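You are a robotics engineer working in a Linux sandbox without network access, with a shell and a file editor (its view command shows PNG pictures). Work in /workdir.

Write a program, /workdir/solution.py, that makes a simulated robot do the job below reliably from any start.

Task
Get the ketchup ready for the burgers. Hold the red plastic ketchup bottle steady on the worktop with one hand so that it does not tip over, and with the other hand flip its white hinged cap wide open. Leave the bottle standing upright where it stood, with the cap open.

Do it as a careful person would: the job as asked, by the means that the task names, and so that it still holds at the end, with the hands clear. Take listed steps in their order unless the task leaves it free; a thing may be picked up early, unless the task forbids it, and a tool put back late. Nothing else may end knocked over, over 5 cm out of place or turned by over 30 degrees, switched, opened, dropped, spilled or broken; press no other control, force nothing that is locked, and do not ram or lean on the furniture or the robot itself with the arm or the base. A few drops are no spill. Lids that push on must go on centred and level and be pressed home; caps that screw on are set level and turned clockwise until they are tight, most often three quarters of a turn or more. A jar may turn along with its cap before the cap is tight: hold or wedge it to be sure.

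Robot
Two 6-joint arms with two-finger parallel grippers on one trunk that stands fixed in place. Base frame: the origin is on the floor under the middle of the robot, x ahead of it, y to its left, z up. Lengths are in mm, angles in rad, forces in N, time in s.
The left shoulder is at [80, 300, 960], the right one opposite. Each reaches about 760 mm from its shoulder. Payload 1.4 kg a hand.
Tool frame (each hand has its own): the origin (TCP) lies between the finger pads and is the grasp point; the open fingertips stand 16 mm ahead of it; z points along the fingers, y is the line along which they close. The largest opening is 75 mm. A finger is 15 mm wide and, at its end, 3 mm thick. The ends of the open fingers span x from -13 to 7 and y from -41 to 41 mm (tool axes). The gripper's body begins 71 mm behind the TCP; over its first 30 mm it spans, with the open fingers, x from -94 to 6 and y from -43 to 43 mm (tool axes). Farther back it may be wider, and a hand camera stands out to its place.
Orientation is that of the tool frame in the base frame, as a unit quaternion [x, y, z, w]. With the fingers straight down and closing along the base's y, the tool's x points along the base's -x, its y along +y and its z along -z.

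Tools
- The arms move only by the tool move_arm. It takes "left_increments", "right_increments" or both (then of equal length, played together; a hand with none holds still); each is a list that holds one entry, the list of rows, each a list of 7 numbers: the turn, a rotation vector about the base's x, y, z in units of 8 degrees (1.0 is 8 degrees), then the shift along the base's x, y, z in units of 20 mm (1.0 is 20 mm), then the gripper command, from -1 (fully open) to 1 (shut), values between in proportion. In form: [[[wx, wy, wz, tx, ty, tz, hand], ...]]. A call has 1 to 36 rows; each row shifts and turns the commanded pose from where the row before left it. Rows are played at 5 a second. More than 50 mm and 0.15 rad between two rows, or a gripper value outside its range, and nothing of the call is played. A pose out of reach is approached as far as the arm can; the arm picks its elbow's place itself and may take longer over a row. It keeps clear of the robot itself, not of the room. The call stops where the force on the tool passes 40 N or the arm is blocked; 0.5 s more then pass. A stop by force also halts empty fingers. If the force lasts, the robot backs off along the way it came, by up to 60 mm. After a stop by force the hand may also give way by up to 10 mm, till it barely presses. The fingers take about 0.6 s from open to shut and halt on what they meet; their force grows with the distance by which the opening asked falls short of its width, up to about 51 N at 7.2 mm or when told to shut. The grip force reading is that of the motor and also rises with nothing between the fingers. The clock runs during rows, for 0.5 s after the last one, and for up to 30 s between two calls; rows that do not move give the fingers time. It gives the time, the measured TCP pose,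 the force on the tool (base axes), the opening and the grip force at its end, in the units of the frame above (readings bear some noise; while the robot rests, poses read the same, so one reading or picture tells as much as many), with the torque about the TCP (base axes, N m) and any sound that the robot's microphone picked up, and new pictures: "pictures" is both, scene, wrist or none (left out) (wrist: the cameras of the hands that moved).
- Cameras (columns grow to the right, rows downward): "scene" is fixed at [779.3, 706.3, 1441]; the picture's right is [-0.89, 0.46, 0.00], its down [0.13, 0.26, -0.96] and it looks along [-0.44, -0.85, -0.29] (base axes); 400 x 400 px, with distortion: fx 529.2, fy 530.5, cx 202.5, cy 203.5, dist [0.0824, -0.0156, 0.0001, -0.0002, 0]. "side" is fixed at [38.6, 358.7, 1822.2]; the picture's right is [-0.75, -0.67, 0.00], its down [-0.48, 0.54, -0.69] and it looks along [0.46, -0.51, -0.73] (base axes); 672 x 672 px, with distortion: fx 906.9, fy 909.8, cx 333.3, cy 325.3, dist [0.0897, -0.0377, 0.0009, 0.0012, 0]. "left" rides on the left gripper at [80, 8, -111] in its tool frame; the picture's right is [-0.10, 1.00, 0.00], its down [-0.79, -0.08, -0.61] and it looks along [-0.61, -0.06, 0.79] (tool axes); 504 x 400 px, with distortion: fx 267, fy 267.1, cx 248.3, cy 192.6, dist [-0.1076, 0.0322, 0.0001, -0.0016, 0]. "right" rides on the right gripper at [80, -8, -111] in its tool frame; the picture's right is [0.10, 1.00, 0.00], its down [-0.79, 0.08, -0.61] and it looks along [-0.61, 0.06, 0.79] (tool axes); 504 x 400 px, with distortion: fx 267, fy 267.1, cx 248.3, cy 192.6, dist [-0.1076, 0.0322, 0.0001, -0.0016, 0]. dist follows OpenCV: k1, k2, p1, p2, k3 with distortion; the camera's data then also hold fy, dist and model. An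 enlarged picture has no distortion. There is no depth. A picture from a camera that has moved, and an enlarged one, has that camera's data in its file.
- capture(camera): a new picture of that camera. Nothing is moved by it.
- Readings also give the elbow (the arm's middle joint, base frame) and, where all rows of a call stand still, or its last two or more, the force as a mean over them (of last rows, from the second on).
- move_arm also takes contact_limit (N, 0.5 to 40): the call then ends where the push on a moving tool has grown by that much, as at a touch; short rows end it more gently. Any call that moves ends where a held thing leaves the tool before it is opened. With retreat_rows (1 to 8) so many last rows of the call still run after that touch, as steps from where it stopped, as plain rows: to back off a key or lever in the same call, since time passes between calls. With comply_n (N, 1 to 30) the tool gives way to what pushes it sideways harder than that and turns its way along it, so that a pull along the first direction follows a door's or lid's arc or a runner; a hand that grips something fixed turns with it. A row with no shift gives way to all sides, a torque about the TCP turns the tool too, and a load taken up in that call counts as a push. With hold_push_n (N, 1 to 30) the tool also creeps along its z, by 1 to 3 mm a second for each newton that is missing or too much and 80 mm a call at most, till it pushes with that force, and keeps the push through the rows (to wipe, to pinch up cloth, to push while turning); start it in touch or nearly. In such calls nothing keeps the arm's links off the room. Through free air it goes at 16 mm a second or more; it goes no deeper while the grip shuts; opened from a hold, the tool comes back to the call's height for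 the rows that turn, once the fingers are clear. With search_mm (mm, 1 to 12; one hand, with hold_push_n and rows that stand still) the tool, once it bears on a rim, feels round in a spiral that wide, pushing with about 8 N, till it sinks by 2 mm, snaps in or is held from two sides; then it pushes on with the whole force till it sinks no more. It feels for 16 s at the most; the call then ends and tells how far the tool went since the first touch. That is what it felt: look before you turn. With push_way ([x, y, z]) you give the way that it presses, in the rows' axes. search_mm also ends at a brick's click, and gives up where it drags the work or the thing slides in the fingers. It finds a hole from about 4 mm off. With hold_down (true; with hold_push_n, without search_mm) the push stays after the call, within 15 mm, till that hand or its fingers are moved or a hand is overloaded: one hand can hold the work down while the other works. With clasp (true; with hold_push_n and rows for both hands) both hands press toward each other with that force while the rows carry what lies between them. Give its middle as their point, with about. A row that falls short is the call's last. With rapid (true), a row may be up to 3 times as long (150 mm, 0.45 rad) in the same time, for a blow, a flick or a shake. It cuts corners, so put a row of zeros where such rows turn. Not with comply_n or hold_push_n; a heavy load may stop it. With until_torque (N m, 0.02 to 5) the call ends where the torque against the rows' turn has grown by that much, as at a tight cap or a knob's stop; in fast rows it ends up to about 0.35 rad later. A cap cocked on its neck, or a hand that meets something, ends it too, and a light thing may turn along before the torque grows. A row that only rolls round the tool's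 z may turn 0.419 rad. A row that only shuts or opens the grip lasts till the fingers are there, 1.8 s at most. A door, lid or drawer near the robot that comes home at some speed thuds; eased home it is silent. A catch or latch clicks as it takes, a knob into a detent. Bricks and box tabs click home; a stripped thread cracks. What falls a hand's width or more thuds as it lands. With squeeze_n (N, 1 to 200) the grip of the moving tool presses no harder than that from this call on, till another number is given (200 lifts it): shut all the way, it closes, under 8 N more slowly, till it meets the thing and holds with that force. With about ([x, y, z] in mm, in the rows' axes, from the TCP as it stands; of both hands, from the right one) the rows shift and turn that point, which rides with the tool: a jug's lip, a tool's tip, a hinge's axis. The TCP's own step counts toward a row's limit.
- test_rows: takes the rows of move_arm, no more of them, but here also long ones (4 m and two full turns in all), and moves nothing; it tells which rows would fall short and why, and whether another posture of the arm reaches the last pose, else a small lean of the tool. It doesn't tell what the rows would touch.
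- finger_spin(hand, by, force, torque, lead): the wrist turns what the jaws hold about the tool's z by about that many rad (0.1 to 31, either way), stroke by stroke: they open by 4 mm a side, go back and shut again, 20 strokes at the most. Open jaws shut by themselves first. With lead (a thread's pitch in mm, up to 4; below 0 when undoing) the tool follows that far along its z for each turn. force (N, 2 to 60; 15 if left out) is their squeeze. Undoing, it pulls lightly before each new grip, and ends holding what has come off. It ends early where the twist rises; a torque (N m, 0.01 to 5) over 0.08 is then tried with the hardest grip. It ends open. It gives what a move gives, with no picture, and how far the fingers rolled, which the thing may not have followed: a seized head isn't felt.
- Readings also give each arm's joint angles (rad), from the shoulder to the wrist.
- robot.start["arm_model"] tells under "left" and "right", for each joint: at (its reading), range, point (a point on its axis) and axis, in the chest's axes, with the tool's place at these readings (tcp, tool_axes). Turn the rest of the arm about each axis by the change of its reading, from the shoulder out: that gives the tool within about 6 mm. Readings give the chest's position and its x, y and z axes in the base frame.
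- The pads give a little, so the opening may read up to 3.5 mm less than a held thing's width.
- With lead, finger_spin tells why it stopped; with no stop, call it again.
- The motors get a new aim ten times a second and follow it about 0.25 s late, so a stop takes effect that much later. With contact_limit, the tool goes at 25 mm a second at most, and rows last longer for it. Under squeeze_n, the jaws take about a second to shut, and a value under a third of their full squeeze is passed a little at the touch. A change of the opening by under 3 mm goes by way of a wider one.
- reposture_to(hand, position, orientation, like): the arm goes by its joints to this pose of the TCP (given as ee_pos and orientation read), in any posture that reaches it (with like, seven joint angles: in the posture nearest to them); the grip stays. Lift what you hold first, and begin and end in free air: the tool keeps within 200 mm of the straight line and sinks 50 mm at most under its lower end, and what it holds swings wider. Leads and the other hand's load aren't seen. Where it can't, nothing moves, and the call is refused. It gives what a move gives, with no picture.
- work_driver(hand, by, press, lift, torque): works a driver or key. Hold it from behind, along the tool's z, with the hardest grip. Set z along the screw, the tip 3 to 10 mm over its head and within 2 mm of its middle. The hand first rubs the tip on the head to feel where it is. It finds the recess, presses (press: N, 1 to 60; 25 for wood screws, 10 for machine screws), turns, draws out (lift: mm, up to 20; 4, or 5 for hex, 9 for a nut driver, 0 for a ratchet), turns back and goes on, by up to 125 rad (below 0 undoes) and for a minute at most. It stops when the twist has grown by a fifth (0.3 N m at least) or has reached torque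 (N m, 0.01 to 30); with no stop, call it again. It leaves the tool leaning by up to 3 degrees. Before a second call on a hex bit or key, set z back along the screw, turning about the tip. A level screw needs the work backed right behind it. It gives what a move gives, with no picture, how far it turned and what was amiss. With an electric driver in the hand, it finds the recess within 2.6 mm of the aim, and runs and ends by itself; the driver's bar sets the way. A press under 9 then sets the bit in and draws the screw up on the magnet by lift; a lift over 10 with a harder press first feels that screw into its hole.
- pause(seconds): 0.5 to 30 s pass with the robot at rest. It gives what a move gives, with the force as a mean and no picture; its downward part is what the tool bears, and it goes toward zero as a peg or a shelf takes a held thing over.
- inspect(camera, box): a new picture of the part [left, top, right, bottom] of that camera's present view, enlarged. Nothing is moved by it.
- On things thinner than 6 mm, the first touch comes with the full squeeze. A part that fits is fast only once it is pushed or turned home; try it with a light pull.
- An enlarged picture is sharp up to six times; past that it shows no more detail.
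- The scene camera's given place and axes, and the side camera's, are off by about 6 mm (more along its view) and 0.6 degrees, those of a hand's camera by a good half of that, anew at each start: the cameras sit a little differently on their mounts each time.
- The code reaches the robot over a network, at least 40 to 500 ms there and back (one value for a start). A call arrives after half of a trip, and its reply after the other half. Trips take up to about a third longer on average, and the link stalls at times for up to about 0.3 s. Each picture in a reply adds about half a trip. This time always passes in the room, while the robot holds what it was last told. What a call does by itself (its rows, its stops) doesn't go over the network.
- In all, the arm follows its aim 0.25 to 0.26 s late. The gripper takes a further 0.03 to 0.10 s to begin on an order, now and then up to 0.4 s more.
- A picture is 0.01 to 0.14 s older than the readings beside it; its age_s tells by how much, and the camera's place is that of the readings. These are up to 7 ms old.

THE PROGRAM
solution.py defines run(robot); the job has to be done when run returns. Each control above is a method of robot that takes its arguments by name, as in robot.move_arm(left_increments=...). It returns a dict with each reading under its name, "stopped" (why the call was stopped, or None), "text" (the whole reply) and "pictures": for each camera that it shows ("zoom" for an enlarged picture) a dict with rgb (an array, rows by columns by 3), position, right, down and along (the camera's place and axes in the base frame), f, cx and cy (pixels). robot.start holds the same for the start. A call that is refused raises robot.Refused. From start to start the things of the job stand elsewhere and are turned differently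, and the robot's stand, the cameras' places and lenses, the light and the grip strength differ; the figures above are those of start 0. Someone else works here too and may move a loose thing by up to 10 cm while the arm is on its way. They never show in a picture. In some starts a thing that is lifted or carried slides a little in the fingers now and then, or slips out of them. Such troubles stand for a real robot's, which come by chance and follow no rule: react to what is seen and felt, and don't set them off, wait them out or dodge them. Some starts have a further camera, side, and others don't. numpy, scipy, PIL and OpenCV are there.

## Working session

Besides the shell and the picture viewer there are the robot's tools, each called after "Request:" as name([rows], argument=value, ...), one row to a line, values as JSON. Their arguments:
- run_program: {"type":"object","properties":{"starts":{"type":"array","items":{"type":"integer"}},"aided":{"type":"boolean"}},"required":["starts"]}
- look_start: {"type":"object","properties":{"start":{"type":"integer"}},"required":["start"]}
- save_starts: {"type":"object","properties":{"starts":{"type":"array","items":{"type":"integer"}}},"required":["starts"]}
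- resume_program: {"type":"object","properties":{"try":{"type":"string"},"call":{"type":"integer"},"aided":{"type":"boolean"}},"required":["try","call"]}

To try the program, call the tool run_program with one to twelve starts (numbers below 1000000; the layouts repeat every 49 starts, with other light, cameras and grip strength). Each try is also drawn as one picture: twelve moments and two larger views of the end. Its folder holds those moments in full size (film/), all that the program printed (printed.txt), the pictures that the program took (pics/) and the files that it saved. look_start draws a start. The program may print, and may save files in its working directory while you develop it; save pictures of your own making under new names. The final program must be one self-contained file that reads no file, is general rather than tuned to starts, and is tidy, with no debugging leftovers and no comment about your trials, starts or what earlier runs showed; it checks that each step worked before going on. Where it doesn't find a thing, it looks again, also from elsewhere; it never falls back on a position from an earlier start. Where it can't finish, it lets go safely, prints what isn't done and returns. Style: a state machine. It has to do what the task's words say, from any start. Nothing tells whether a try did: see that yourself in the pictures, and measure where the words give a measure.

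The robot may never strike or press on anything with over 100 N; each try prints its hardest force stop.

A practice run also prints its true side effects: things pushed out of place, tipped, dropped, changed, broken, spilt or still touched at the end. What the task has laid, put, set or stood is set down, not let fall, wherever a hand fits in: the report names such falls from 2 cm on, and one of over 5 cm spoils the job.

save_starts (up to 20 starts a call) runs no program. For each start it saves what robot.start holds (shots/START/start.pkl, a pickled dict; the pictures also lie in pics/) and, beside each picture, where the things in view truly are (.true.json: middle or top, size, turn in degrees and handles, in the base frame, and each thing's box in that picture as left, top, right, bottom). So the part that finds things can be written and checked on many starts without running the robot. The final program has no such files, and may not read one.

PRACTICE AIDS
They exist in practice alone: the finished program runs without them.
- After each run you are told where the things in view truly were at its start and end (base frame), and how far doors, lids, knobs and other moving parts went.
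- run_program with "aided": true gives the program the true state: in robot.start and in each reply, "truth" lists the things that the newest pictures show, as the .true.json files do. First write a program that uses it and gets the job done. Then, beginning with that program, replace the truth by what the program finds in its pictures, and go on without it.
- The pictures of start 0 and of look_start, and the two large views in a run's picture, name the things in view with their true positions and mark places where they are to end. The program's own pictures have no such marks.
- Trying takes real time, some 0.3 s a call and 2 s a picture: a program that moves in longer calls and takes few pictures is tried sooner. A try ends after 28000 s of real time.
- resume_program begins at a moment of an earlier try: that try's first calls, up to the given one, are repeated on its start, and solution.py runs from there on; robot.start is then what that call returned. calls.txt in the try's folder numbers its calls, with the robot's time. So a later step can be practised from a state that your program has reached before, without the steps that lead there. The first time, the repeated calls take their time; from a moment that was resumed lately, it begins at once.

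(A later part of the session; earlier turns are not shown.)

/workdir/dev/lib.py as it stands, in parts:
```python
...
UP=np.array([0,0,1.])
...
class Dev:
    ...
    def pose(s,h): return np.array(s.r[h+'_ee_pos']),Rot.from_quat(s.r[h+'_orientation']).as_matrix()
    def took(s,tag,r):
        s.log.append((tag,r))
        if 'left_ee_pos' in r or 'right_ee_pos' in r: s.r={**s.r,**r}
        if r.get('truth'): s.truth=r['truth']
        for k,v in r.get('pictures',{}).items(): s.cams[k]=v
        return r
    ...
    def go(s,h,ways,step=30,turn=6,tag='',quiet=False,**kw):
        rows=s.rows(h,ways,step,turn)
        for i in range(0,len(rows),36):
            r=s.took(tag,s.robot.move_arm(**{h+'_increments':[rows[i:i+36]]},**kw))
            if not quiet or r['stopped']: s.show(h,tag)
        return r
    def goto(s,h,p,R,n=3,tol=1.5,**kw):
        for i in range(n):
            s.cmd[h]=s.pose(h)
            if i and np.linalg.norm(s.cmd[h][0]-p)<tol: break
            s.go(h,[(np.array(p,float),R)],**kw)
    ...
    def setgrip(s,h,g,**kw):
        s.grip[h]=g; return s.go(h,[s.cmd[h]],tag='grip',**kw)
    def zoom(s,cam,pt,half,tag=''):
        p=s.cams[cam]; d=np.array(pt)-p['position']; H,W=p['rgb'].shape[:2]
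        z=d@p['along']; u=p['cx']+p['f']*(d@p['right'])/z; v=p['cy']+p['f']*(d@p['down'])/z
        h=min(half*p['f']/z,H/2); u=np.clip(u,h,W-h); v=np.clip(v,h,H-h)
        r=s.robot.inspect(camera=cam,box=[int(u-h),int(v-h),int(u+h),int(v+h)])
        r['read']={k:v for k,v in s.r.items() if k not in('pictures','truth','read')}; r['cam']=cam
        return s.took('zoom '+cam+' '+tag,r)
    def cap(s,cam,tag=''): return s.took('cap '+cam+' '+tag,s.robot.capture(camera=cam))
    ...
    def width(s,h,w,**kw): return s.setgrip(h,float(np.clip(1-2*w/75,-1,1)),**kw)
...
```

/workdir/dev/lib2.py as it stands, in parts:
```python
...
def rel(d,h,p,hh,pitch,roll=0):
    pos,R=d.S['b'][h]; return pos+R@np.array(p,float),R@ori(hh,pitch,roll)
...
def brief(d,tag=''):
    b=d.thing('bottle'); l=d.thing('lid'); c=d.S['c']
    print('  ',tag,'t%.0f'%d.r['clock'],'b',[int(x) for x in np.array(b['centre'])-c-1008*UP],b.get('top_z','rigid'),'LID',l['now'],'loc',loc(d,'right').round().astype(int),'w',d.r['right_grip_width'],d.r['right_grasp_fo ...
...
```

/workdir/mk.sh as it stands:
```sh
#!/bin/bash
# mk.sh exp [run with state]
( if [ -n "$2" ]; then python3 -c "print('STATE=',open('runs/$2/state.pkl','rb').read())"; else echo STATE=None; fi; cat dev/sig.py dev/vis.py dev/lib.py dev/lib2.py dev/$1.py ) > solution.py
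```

View /workdir/pics/a.png

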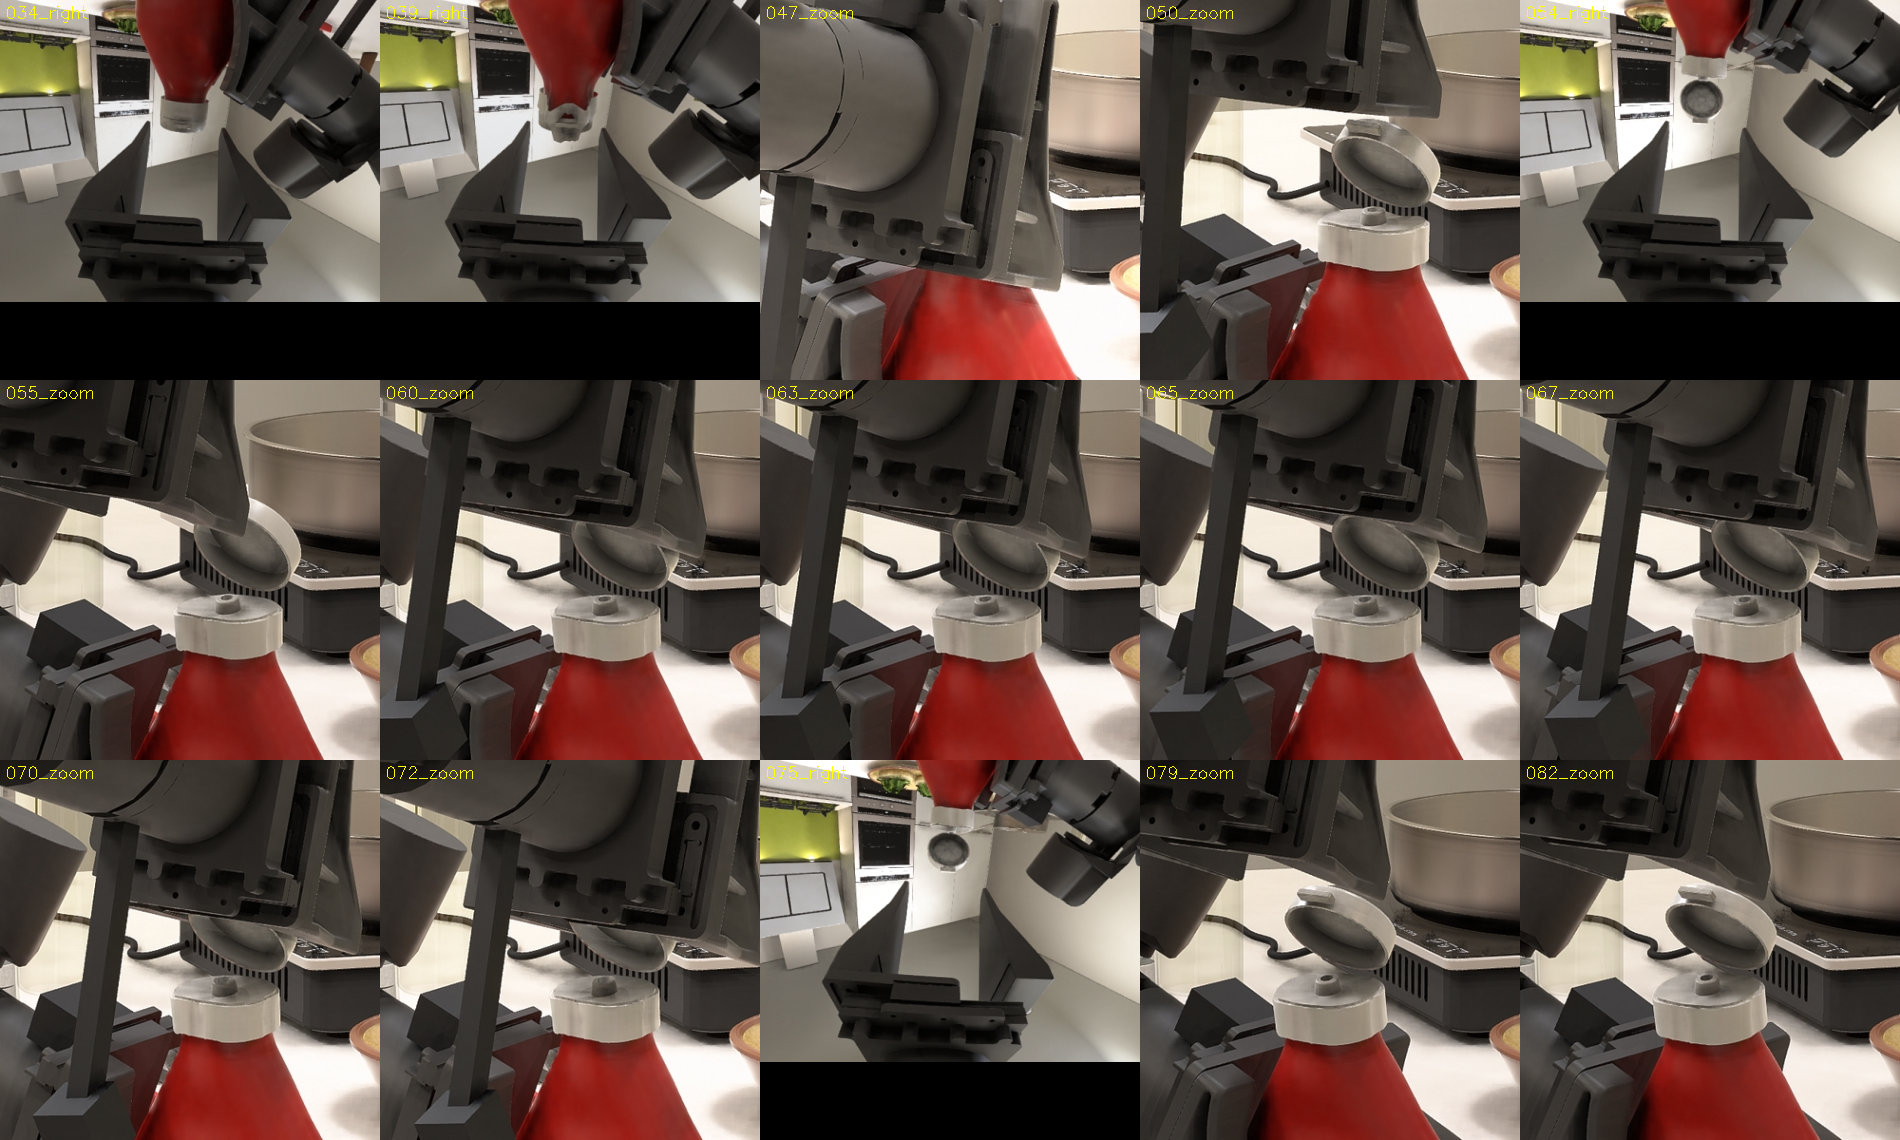

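```bash
cd /workdir && cat > dev/h2.py <<'EOF'
def exp(d):
    c=d.S['c']; H=d.S['hb']+90; cc=c+1115*UP; d.grip['left']=1; d.grip['right']=1-2*56/75
    def look(t=''): d.zoom('scene',cc,70); return brief(d,t)
    def to(y,z,p=3,n=4,**kw): d.goto('right',*rel(d,'right',[0,y,z],H,p),quiet=True,tol=1.2,n=n,step=20,**kw)
    a=look('start')
    to(4,211,20,n=5); d.setgrip('right',1,squeeze_n=45,quiet=True); a=look('pinch')
    to(14,214,20,n=1); look('a')
    to(24,214,20,n=1); look('b')
    d.width('right',56,quiet=True); look('open')
    to(-30,218,20,n=2); d.width('right',4,quiet=True); to(-20,218,20,n=3); look('shut')
    for y in (-5,5,15,25,35): to(y,218,20,n=1); look('push%d'%y); print(d.r['right_contact_force'])
    to(35,208,20,n=1); look('down')
    to(20,250,20,n=1); to(-60,250,20,n=1); d.cap('right'); look('away')
    d.cmd['left']=d.pose('left'); p,R=d.cmd['left']; d.go('left',[(p+30*UP,R)],quiet=True)
    cb=c+1000*UP
    for w in (40,45,50,55,60,66,75):
        d.width('left',w,quiet=True); d.zoom('scene',cb,130); brief(d,'free'); print(d.pose('left')[0])
EOF
./mk.sh h2 029_start320
```

```text
(no output)
```

Request:
resume_program(try="029_start320", call=47, aided=true)

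```text
start 320: the program ran to its end; ended at 95 s after 52 calls; force stops 0; side effects: none; picture: runs/030_start320/film.png
truly, at the start (base frame, mm): tomato ketchup bottle middle [561.0, 55.0, 1008.0], turned -53.0 degrees; tomato ketchup bottle flip lid middle [561.0, 55.0, 1110.0], turned to -0.0 degrees (shut 0.0, open 150.0); kitchen roll middle [478.0, -417.0, 1025.0], turned -60.0 degrees; dish brush middle [450.0, -625.0, 930.0], turned -78.0 degrees; bun top middle [731.0, 282.0, 931.0]; serving platter middle [732.0, 225.0, 920.0], turned -90.0 degrees; tongs middle [668.0, 566.0, 925.0], turned 92.0 degrees; bun top middle [731.0, 169.0, 931.0]
truly, at the end (base frame, mm): tomato ketchup bottle middle [563.0, 51.0, 1010.0]; tomato ketchup bottle flip lid middle [595.0, 75.0, 1113.0], turned to 150.0 degrees (shut 0.0, open 150.0); bun top middle [731.0, 169.0, 931.0]; serving platter middle [732.0, 225.0, 920.0], turned -90.0 degrees; bun top middle [731.0, 282.0, 931.0]; mayonnaise tub middle [878.0, -197.0, 946.0], turned -90.0 degrees; kitchen roll middle [478.0, -417.0, 1025.0], turned -60.0 degrees
truly, parts that move: tomato ketchup bottle flip lid turns from 0 (shut) to 150 (open) degrees: -0 at the start, -0 to 150 on the way, 150 at the end
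   start t51 b [2, -5, 0] 1106.0 LID 57.3 loc [ -6 -47 237] w 55.9 0.0 wl 40.6  
   pinch t58 b [2, -6, 0] 1106.0 LID 57.3 loc [  1   4 206] w 38.5 41.2 wl 40.5  
   a t60 b [2, -6, 0] 1106.0 LID 56.9 loc [  1   9 209] w 38.7 38.6 wl 40.5  
   b t61 b [2, -6, 0] 1106.0 LID 50.2 loc [  0  24 213] w 36.4 42.5 wl 40.5  
   open t63 b [2, -6, 0] 1106.0 LID 50.1 loc [  0  25 215] w 55.5 0.2 wl 40.5  
   shut t71 b [2, -6, -1] 1106.0 LID 61.1 loc [  0 -20 217] w 4.2 0.1 wl 39.6  
   push-5 t72 b [2, -6, -1] 1106.0 LID 85.6 loc [  1  -6 216] w 4.2 0.1 wl 39.6  
[-7.8, -4.5, -4.1]
   push5 t74 b [2, -6, -1] 1106.0 LID 111.7 loc [  1   5 217] w 4.2 0.0 wl 39.6  
[-6.7, -5.4, -4.0]
   push15 t75 b [2, -6, -1] 1106.0 LID 140.4 loc [  1  16 221] w 4.2 0.0 wl 39.6  
[-1.1, -1.5, 0.1]
   push25 t76 b [2, -6, -1] 1106.0 LID 150.0 loc [  0  24 220] w 4.2 0.1 wl 39.6  
[-9.3, -5.9, -4.2]
   push35 t78 b [2, -6, -1] 1106.0 LID 150.0 loc [ -1  35 226] w 4.2 0.1 wl 39.6  
[-9.6, -6.6, -5.1]
   down t79 b [2, -6, -1] 1106.0 LID 150.0 loc [ -1  43 226] w 4.2 0.0 wl 39.6  
   away t82 b [2, -6, -1] 1106.0 LID 150.0 loc [ -1 -60 248] w 4.2 0.1 wl 39.9  
   free t85 b [2, -4, 1] 1108.0 LID 150.0 loc [ -1 -60 247] w 4.2 0.0 wl 42.8  
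[547.   60.1 981.1]
   free t87 b [2, -4, 2] 1109.0 LID 150.0 loc [ -1 -60 247] w 4.2 0.0 wl 48.2  
[546.9  59.7 981.1]
   free t89 b [2, -4, 2] 1109.0 LID 150.0 loc [ -1 -60 247] w 4.2 0.1 wl 49.4  
[546.8  59.7 981.2]
   free t90 b [2, -4, 2] 1109.0 LID 150.0 loc [ -1 -60 247] w 4.2 0.1 wl 54.3  
[546.6  59.1 981. ]
   free t91 b [2, -4, 2] 1109.0 LID 150.0 loc [ -1 -60 247] w 4.2 0.0 wl 59.5  
[546.8  59.5 981. ]
   free t93 b [2, -4, 2] 1109.0 LID 150.0 loc [ -1 -60 247] w 4.2 0.0 wl 65.6  
[546.6  59.2 981.1]
   free t94 b [2, -4, 2] 1109.0 LID 150.0 loc [ -1 -60 247] w 4.2 0.1 wl 74.7  
[546.7  59.5 981.1]
```

```bash
cd /workdir && cat > dev/h3.py <<'EOF'
def exp(d):
    c=d.S['c']; H=d.S['hb']+90; cc=c+1115*UP; d.grip['left']=1; d.grip['right']=1-2*56/75
    def look(t=''): d.zoom('scene',cc,70); return brief(d,t)
    def to(y,z,p=3,n=4,**kw): d.goto('right',*rel(d,'right',[0,y,z],H,p),quiet=True,tol=1.2,n=n,step=20,**kw)
    def rows(rs,**kw): d.took('',d.robot.move_arm(right_increments=[[[float(x) for x in r] for r in rs]],**kw)); d.cmd['right']=d.pose('right')
    R=d.S['b']['right'][1]
    a=look('start')
    to(-2,211,20,n=5); d.width('right',31,squeeze_n=45,quiet=True); a=look('pinch'); g=d.grip['right']
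    d.took('',d.robot.pause(seconds=3)); look('wait')
    rows([[0,0,0,*(R@[0,15,5]/20),g]]); look('fast15')
    rows([[0,0,0,*(R@[0,-1.5,-.5]/20),g]]*10); look('slow back')
    rows([[0,0,0,*(R@[0,1.5,.5]/20),g]]*10); look('slow fwd')
    rows([[0,0,0,*(R@[0,-15,-5]/20),g]]); look('fast back')
    ax=d.pose('right')[1][:,1]
    rows([[*(-ax*3/8),0,0,0,g]]*4); look('pitch')
    rows([[*(ax*3/8),0,0,0,g]]*4); look('pitch back')
    rows([[0,0,0,*(R@[0,40,40]/20),g]],rapid=True); look('rapid')
EOF
./mk.sh h3 029_start320
```

```text
(no output)
```

Request:
resume_program(try="029_start320", call=47, aided=true)

```text
start 320: the program ran to its end; ended at 77 s after 24 calls; force stops 0; side effects: ketchup is still touched; picture: runs/031_start320/film.png
truly, at the start (base frame, mm): tomato ketchup bottle middle [561.0, 55.0, 1008.0], turned -53.0 degrees; tomato ketchup bottle flip lid middle [561.0, 55.0, 1110.0], turned to -0.0 degrees (shut 0.0, open 150.0); kitchen roll middle [478.0, -417.0, 1025.0], turned -60.0 degrees; dish brush middle [450.0, -625.0, 930.0], turned -78.0 degrees; bun top middle [731.0, 282.0, 931.0]; serving platter middle [732.0, 225.0, 920.0], turned -90.0 degrees; tongs middle [668.0, 566.0, 925.0], turned 92.0 degrees; bun top middle [731.0, 169.0, 931.0]
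truly, at the end (base frame, mm): tomato ketchup bottle middle [563.0, 48.0, 1008.0]; tomato ketchup bottle flip lid middle [566.0, 51.0, 1124.0], turned to 51.2 degrees (shut 0.0, open 150.0); bun top middle [731.0, 169.0, 931.0]; serving platter middle [732.0, 225.0, 920.0], turned -90.0 degrees; bun top middle [731.0, 282.0, 931.0]; mayonnaise tub middle [878.0, -197.0, 946.0], turned -90.0 degrees
truly, parts that move: tomato ketchup bottle flip lid turns from 0 (shut) to 150 (open) degrees: -0 at the start, -0 to 58 on the way, 51.2 at the end
   start t51 b [2, -5, 0] 1106.0 LID 57.3 loc [ -6 -47 237] w 55.9 0.0 wl 40.6  
   pinch t58 b [2, -6, 0] 1106.0 LID 57.3 loc [  1  -1 210] w 38.8 41.2 wl 40.4  
   wait t62 b [2, -6, 0] 1106.0 LID 57.3 loc [  1  -1 210] w 38.8 40.8 wl 40.4  
   fast15 t64 b [2, -6, 0] 1106.0 LID 54.1 loc [  2   9 211] w 38.3 38.0 wl 40.4  
   slow back t67 b [2, -6, 0] 1106.0 LID 56.6 loc [  1   1 202] w 38.7 38.4 wl 40.4  
   slow fwd t70 b [2, -6, -1] 1106.0 LID 54.5 loc [  0  10 211] w 38.4 36.7 wl 40.3  
   fast back t71 b [2, -6, -1] 1106.0 LID 56.2 loc [  1   2 208] w 39.2 41.4 wl 40.3  
   pitch t73 b [2, -6, -1] 1106.0 LID 45.2 loc [  1   1 200] w 38.3 37.6 wl 39.9  
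   pitch back t75 b [2, -6, -1] 1106.0 LID 58.0 loc [  0  -4 207] w 38.9 40.8 wl 39.9  
   rapid t77 b [2, -7, 0] 1107.0 LID 51.2 loc [  1  30 234] w 30.3 0.0 wl 39.9  row 1 (right hand): the held thing left
```

```bash
cd /workdir && python3 -c "
import pickle,numpy as np
from scipy.spatial.transform import Rotation as Rot
np.set_printoptions(suppress=True,precision=1,linewidth=200)
for run in ('029_start26','029_start75'):
  L=pickle.load(open(f'runs/{run}/out.pkl','rb'))
  for i,(t,r) in enumerate(L):
    if 'right_ee_pos' in r and 22<i<56:
        e=Rot.from_quat(r['right_orientation']).as_euler('ZYZ',degrees=True)-[0,90,0]
        print(i,'%.1f'%r['clock'],np.array(r['right_ee_pos']),e,np.degrees(r['right_joint angles'])[[0,1,3,4,5,6]],r['right_grip_width'],r['right_contact_force'])
  print()
print(L[-2][1].keys()); print(L[-2][1]['text'])
"
```

```text
23 23.9 [ 533.5   32.2 1118.4] [37.9 17.6  2.7] [33.8 20.4 77.6  9.6 86.   1.4] 54.1 [-0.7, 0.4, 0.4]
24 24.7 [ 533.4   32.3 1118.5] [38.  17.5  2.6] [33.8 20.4 77.6  9.6 86.   1.4] 54.1 [-1.0, -0.1, 0.4]
26 25.8 [ 534.9   28.7 1117.5] [37.8 18.1  3. ] [33.3 20.5 77.3 10.4 85.6  1.6] 54.1 [0.2, 0.9, 0.3]
27 26.6 [ 535.9   27.1 1118.2] [37.9 18.1  3. ] [33.1 20.5 77.1 10.5 85.5  1.5] 54.1 [-0.2, 0.6, 1.6]
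28 27.3 [ 535.9   27.3 1118.5] [37.9 18.1  3. ] [33.1 20.5 77.  10.6 85.5  1.5] 54.1 [-5.1, -2.4, -2.9]
30 30.1 [ 536.    27.3 1118.7] [37.7 18.   2.9] [33.1 20.5 77.  10.6 85.5  1.5] 54.1 [-2.8, -2.6, -2.9]
31 31.0 [ 554.8   40.9 1110.9] [37.9 17.5  3.1] [33.2 25.7 71.9 10.  85.6  1.6] 54.1 [-5.8, -4.3, -3.8]
33 32.1 [ 564.6   50.  1097.9] [37.9 16.3  2.9] [33.5 28.2 72.1  6.1 85.7  1.7] 54.1 [2.1, -0.6, 3.0]
34 32.8 [ 563.8   49.9 1087.9] [37.9 17.1  2.9] [33.5 28.2 73.7  5.2 85.9  1.6] 54.1 [3.8, 2.2, 5.2]
35 34.1 [ 565.    50.3 1086.8] [37.7 16.6  2.8] [33.5 28.3 74.4  4.  86.   1.6] 54.1 [3.1, 0.9, 4.3]
36 34.9 [ 564.9   50.1 1086.8] [37.8 16.7  2.8] [33.5 28.2 74.3  4.1 85.9  1.6] 54.1 [-3.2, -1.7, -0.3]
37 35.8 [ 564.    49.7 1086.8] [37.8 17.   2.9] [33.5 28.2 74.1  4.7 85.9  1.7] 54.1 [0.3, -0.4, -0.5]
38 36.7 [ 562.    49.1 1082.8] [38.1 17.9  3.1] [33.5 28.2 74.1  5.7 85.6  1.6] 45.7 [-1.1, -1.7, -0.9]
40 38.6 [ 554.7   40.5 1097.5] [37.3 20.9  2.4] [33.5 27.5 69.4 14.1 86.5  1.1] 36.7 [4.5, -1.9, -4.0]
42 39.5 [ 558.6   43.2 1115. ] [36.9 17.8  1.7] [33.6 27.1 68.7 11.9 86.8  0.7] 39.2 [3.8, 2.5, 1.5]
43 40.6 [ 527.3   22.8 1134.9] [38.1 20.1  2.6] [33.2 20.2 71.8 18.2 85.4  0.9] 56.5 [4.5, 3.3, 0.4]
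44 41.4 [ 527.8   19.7 1133.3] [37.9 20.7  3.1] [32.9 20.2 71.8 18.8 85.4  1.3] 56.5 [3.1, 2.3, 0.8]
47 42.7 [ 562.2   45.1 1126.8] [38.  18.6  3.2] [33.1 29.5 61.6 17.6 85.4  1.6] 56.5 [-9.1, -5.6, -6.4]
48 43.5 [ 565.7   49.5 1121.1] [38.1 18.9  3.2] [33.3 31.1 60.2 17.8 85.5  1.6] 56.5 [-4.5, -2.8, -1.8]
49 44.3 [ 566.2   49.8 1120.3] [38.1 19.1  3.1] [33.3 31.3 59.9 18.  85.5  1.5] 56.5 [-4.5, -3.3, -1.4]
50 45.0 [ 566.2   49.8 1120. ] [38.1 19.3  3.1] [33.3 31.4 59.7 18.2 85.4  1.5] 56.5 [-1.4, -1.7, -0.7]
51 45.9 [ 567.4   48.1 1120. ] [37.8 19.3  2.7] [33.2 31.4 59.7 18.2 85.7  1.2] 56.5 [4.8, 2.5, 3.3]
52 48.1 [ 570.1   51.3 1127.3] [38.1 17.4  2.8] [33.2 31.4 59.7 16.3 85.3  1.4] 28.4 [-4.3, -4.5, -2.7]
54 49.4 [ 572.8   55.4 1126.2] [38.1 19.4  2.9] [33.5 34.8 52.5 22.3 85.6  1.3] 10.8 [-11.7, -7.7, -7.0]

23 27.9 [ 529.8   31.7 1119.1] [38.  16.3  1.7] [34.1 18.9 80.4  7.  86.2  0.7] 54.2 [-5.5, -4.4, -4.2]
24 28.8 [ 529.8   32.5 1118.5] [38.2 17.4  3.1] [34.  19.6 78.9  8.9 86.   1.9] 54.2 [-8.4, -5.7, -5.5]
25 29.8 [ 531.    30.4 1118.1] [38.  17.4  3.1] [33.7 19.6 78.9  9.1 85.8  1.8] 54.2 [-4.3, -2.6, -3.2]
27 31.5 [ 553.9   40.  1121.4] [38.1 17.4  3.3] [33.1 25.8 69.4 12.3 85.3  1.8] 54.2 [-9.6, -6.3, -5.3]
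28 32.4 [ 554.1   39.8 1121.9] [38.1 17.3  3.4] [33.  25.8 69.4 12.2 85.2  2. ] 54.2 [-0.5, 0.5, 0.0]
29 33.4 [ 554.9   40.1 1120.8] [38.  17.2  3.4] [33.  25.7 69.9 11.5 85.2  1.9] 54.2 [0.7, 1.7, 2.5]
31 36.2 [ 554.9   40.  1120.4] [38.  17.2  3.4] [33.  25.8 69.9 11.6 85.2  2. ] 54.2 [1.0, 1.1, 1.4]
32 37.1 [ 563.6   45.2 1109.3] [38.6 17.4  3.8] [32.8 28.2 68.7 10.6 84.5  2. ] 54.2 [-4.9, -1.5, -0.7]
34 38.5 [ 578.2   55.7 1096.3] [38.  15.4  3.4] [33.  31.4 68.5  5.6 85.2  2. ] 54.2 [2.3, 1.4, 2.0]
35 39.4 [ 576.5   57.  1092.9] [38.5 15.8  3.5] [33.1 31.4 68.9  5.6 84.8  2. ] 54.2 [7.2, 3.3, 3.4]
36 40.4 [ 575.2   56.5 1086. ] [38.5 16.5  3.8] [33.2 31.4 69.7  5.5 84.9  2.3] 54.2 [1.2, 1.0, 2.4]
37 41.4 [ 575.1   56.6 1086.1] [38.5 16.5  3.8] [33.2 31.4 69.7  5.5 84.9  2.3] 54.2 [-2.6, -1.8, -1.8]
38 42.5 [ 575.2   55.9 1087.3] [38.1 16.6  3.7] [33.3 31.4 69.4  6.  85.5  2.3] 54.2 [3.7, 2.5, 1.3]
39 44.2 [ 575.1   56.1 1087.1] [38.  16.7  3.6] [33.3 31.4 69.4  6.  85.5  2.3] 45.8 [-0.2, -0.9, -1.2]
41 45.6 [ 576.8   56.  1126.7] [37.7 14.   3.4] [33.2 31.3 62.9 10.  85.6  2.4] 31.1 [-1.3, -1.5, -4.9]
44 47.3 [ 576.    58.9 1132.5] [37.7 10.1  3.7] [33.5 29.4 67.9  2.9 85.7  3. ] 54.1 [6.9, 3.6, 2.8]
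45 48.7 [ 572.2   58.8 1110.2] [38.9 13.6  3.8] [33.4 29.9 69.2  4.6 84.7  2.5] 54.1 [-1.7, -1.9, -0.2]
46 49.8 [ 576.    58.4 1085.4] [38.4 16.5  3.7] [33.3 31.9 69.1  5.7 85.1  2.3] 54.1 [-9.0, -5.1, -3.5]
47 50.7 [ 575.3   57.8 1085.8] [38.5 17.1  3.8] [33.3 31.9 68.6  6.7 85.1  2.3] 54.1 [-6.1, -3.4, -2.7]
48 51.6 [ 575.7   56.9 1086.9] [38.1 17.1  3.7] [33.3 31.9 68.4  6.9 85.5  2.3] 54.1 [1.4, 0.5, 1.9]
49 52.7 [ 575.5   57.3 1086.5] [38.1 17.1  3.7] [33.4 31.9 68.4  6.9 85.5  2.3] 45.9 [-0.7, -0.3, 0.6]
51 54.1 [ 577.    51.4 1109. ] [36.8 17.   2.5] [33.2 31.8 63.6 11.7 86.5  1.5] 38.2 [-4.8, -3.3, -9.8]
54 55.9 [ 575.    56.9 1145.4] [38.4  7.7  4.4] [33.  28.1 69.3  0.2 84.6  3.7] 54.6 [9.9, 6.8, 4.5]
55 57.2 [ 569.3   52.4 1110.6] [39.  13.4  4. ] [32.9 28.2 71.7  3.5 84.2  2.6] 54.6 [1.9, 2.5, 2.5]

dict_keys(['stopped', 'text', 'clock', 'left_ee_pos', 'left_orientation', 'left_contact_force', 'left_wrist_torque', 'left_grip_width', 'left_grasp_force', 'left_joint angles', 'left_elbow', 'right_ee_pos', 'right_orientation', 'right_contact_force', 'right_wrist_torque', 'right_grip_width', 'right_grasp_force', 'right_joint angles', 'right_elbow', "right joints allow a turn about the tool's z of", 'chest position', 'chest axes', 'truth', 'pictures'])
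clock: 62.7
left_ee_pos: [540.1, 52.7, 983.0]
left_orientation: [0.383, 0.734, -0.245, 0.504]
left_contact_force: [-1.5, -1.1, -0.1]
left_wrist_torque: [-0.07, -0.18, -0.06]
left_grip_width: 43.6
left_grasp_force: 20.9
left_joint angles: [0.333, 0.375, 0.0, 1.789, -0.143, 1.019, -0.278]
left_elbow: [173.3, 261.6, 1204.8]
right_ee_pos: [577.4, 45.4, 1126.0]
right_orientation: [-0.223, 0.756, 0.217, 0.576]
right_contact_force: [6.3, 4.3, -0.1]
right_wrist_torque: [-0.01, 0.09, 0.03]
right_grip_width: 29.4
right_grasp_force: 0.1
right_joint angles: [0.564, 0.517, 0.0, 1.147, 0.152, 1.491, 0.052]
right_elbow: [187.5, -218.8, 1189.6]
right joints allow a turn about the tool's z of: [1.92, -2.094]
chest position: [0.1, 0.0, 960.0]
chest axes: [[1.0, 0.0, -0.0001], [0.0, 1.0, 0.0001], [0.0001, -0.0001, 1.0]]
```

```bash
cd /workdir && python3 -c "
import pickle,numpy as np,json,glob
from scipy.spatial.transform import Rotation as Rot
np.set_printoptions(suppress=True,precision=0,linewidth=200)
for s in range(49):
    r=pickle.load(open(f'shots/{s}/start.pkl','rb')); T={}
    for f in glob.glob(f'shots/{s}/pics/*.true.json'):
        for t in json.load(open(f))['things']: T[t['name']]=t
    o=[]
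    for h in ('left','right'):
        R=Rot.from_quat(r[h+'_orientation']).as_matrix(); o+=[np.array(r[h+'_ee_pos']),R[:,2]*100,R[:,0]*100]
    if abs(o[0][0]-305)>15 or abs(o[3][0]-305)>15 or o[0][2]>900 or o[3][2]>900: print(s,*o,T['kitchen roll']['centre'][:2],T['tomato ketchup bottle']['centre'][:2])
print(r.keys()); print(r['arm_model']['left']['range'])
"; python3 kin0.py | head -12; python3 - <<'EOF'
import cv2,numpy as np,os
ims=[]
for s in (38,48,20,37,10,44,45,14):
    f=f'/workdir/shots/{s}/pics/000_side.png'
    if not os.path.exists(f): f=f'/workdir/shots/{s}/pics/000_scene.png'
    im=cv2.resize(cv2.imread(f),(450,450)); cv2.putText(im,str(s),(5,20),0,.7,(0,255,255),2); ims.append(im)
cv2.imwrite('/workdir/pics/a.png',np.vstack([np.hstack(ims[:4]),np.hstack(ims[4:])]))
EOF
```

```text
5 [ 307.  298. 1034.] [   1.   -0. -100.] [-100.    1.   -1.] [ 236. -459. 1034.] [  -0.    1. -100.] [-100.    1.    0.] [428.0, -417.0] [492.0, 102.0]
10 [ 322.  300. 1030.] [   6.    1. -100.] [-100.    1.   -6.] [ 237. -463. 1035.] [  -0.   -1. -100.] [-100.    0.   -0.] [428.0, -417.0] [443.0, -111.0]
13 [394. 300. 885.] [  -1.   -1. -100.] [-100.    0.    1.] [ 397. -298.  884.] [   0.    1. -100.] [-100.   -1.   -0.] [578.0, -417.0] [586.0, -27.0]
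20 [ 314.  298. 1033.] [   4.   -0. -100.] [-100.    1.   -4.] [ 237. -462. 1034.] [  -0.   -1. -100.] [-100.    1.    0.] [428.0, -367.0] [639.0, 53.0]
25 [396. 303. 886.] [  -0.    1. -100.] [-100.   -0.    0.] [ 397. -298.  884.] [  -0.    1. -100.] [-100.   -1.    0.] [578.0, -417.0] [526.0, 9.0]
34 [ 303.  298. 1033.] [  -1.   -1. -100.] [-100.    1.    1.] [ 236. -463. 1034.] [  -0.   -1. -100.] [-100.    1.    0.] [428.0, -417.0] [504.0, -17.0]
37 [ 306.  298. 1033.] [   1.   -0. -100.] [-100.    1.   -1.] [ 236. -464. 1035.] [  -0.   -1. -100.] [-100.    0.    0.] [428.0, -367.0] [514.0, 63.0]
38 [ 306.  301. 1033.] [   0.   -1. -100.] [-100.   -0.    0.] [ 307. -300. 1034.] [ 48.   0. -88.] [-88.   0. -48.] [378.0, -417.0] [505.0, -4.0]
41 [ 306.  298. 1034.] [   1.   -1. -100.] [-100.    1.   -1.] [ 237. -463. 1034.] [  -0.   -1. -100.] [-100.    1.    0.] [428.0, -417.0] [638.0, -13.0]
48 [ 237.  462. 1034.] [  -0.    1. -100.] [-100.   -1.   -0.] [ 306. -300. 1034.] [ 48.   0. -88.] [-88.  -0. -48.] [378.0, -417.0] [486.0, 15.0]
dict_keys(['stopped', 'text', 'clock', 'left_ee_pos', 'left_orientation', 'left_contact_force', 'left_wrist_torque', 'left_grip_width', 'left_grasp_force', 'left_joint angles', 'left_elbow', 'right_ee_pos', 'right_orientation', 'right_contact_force', 'right_wrist_torque', 'right_grip_width', 'right_grasp_force', 'right_joint angles', 'right_elbow', 'chest position', 'chest axes', 'pictures', 'arm_model'])
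[[-2.58309, 3.01942], [-1.53589, 2.05949], [0.0, 0.0], [0.03491, 3.05433], [-1.53589, 1.53589], [0.03491, 3.10669], [-2.05949, 2.05949]]
[[ 60.   300.   -40.9    0.     0.    -1.  ]
 [ 80.   299.96   0.     0.     1.     0.  ]
 [ 80.   299.96   0.     0.     0.     0.  ]
 [ 79.96 299.99 264.04   0.     1.    -0.  ]
 [325.03 299.95 324.02   0.     1.     0.  ]
 [399.03 299.97 363.5   -0.     0.     1.  ]
 [434.34 299.96 324.06  -1.    -0.    -0.  ]]
[565.31 300.01 280.04]
[[ 0.   -0.    1.   -0.02 -0.    1.  ]
 [-0.    1.    0.   -0.    1.   -0.  ]
 [-1.   -0.    0.   -1.    0.   -0.02]]
[[  60.   -300.    -40.9     0.      0.      1.  ]
```

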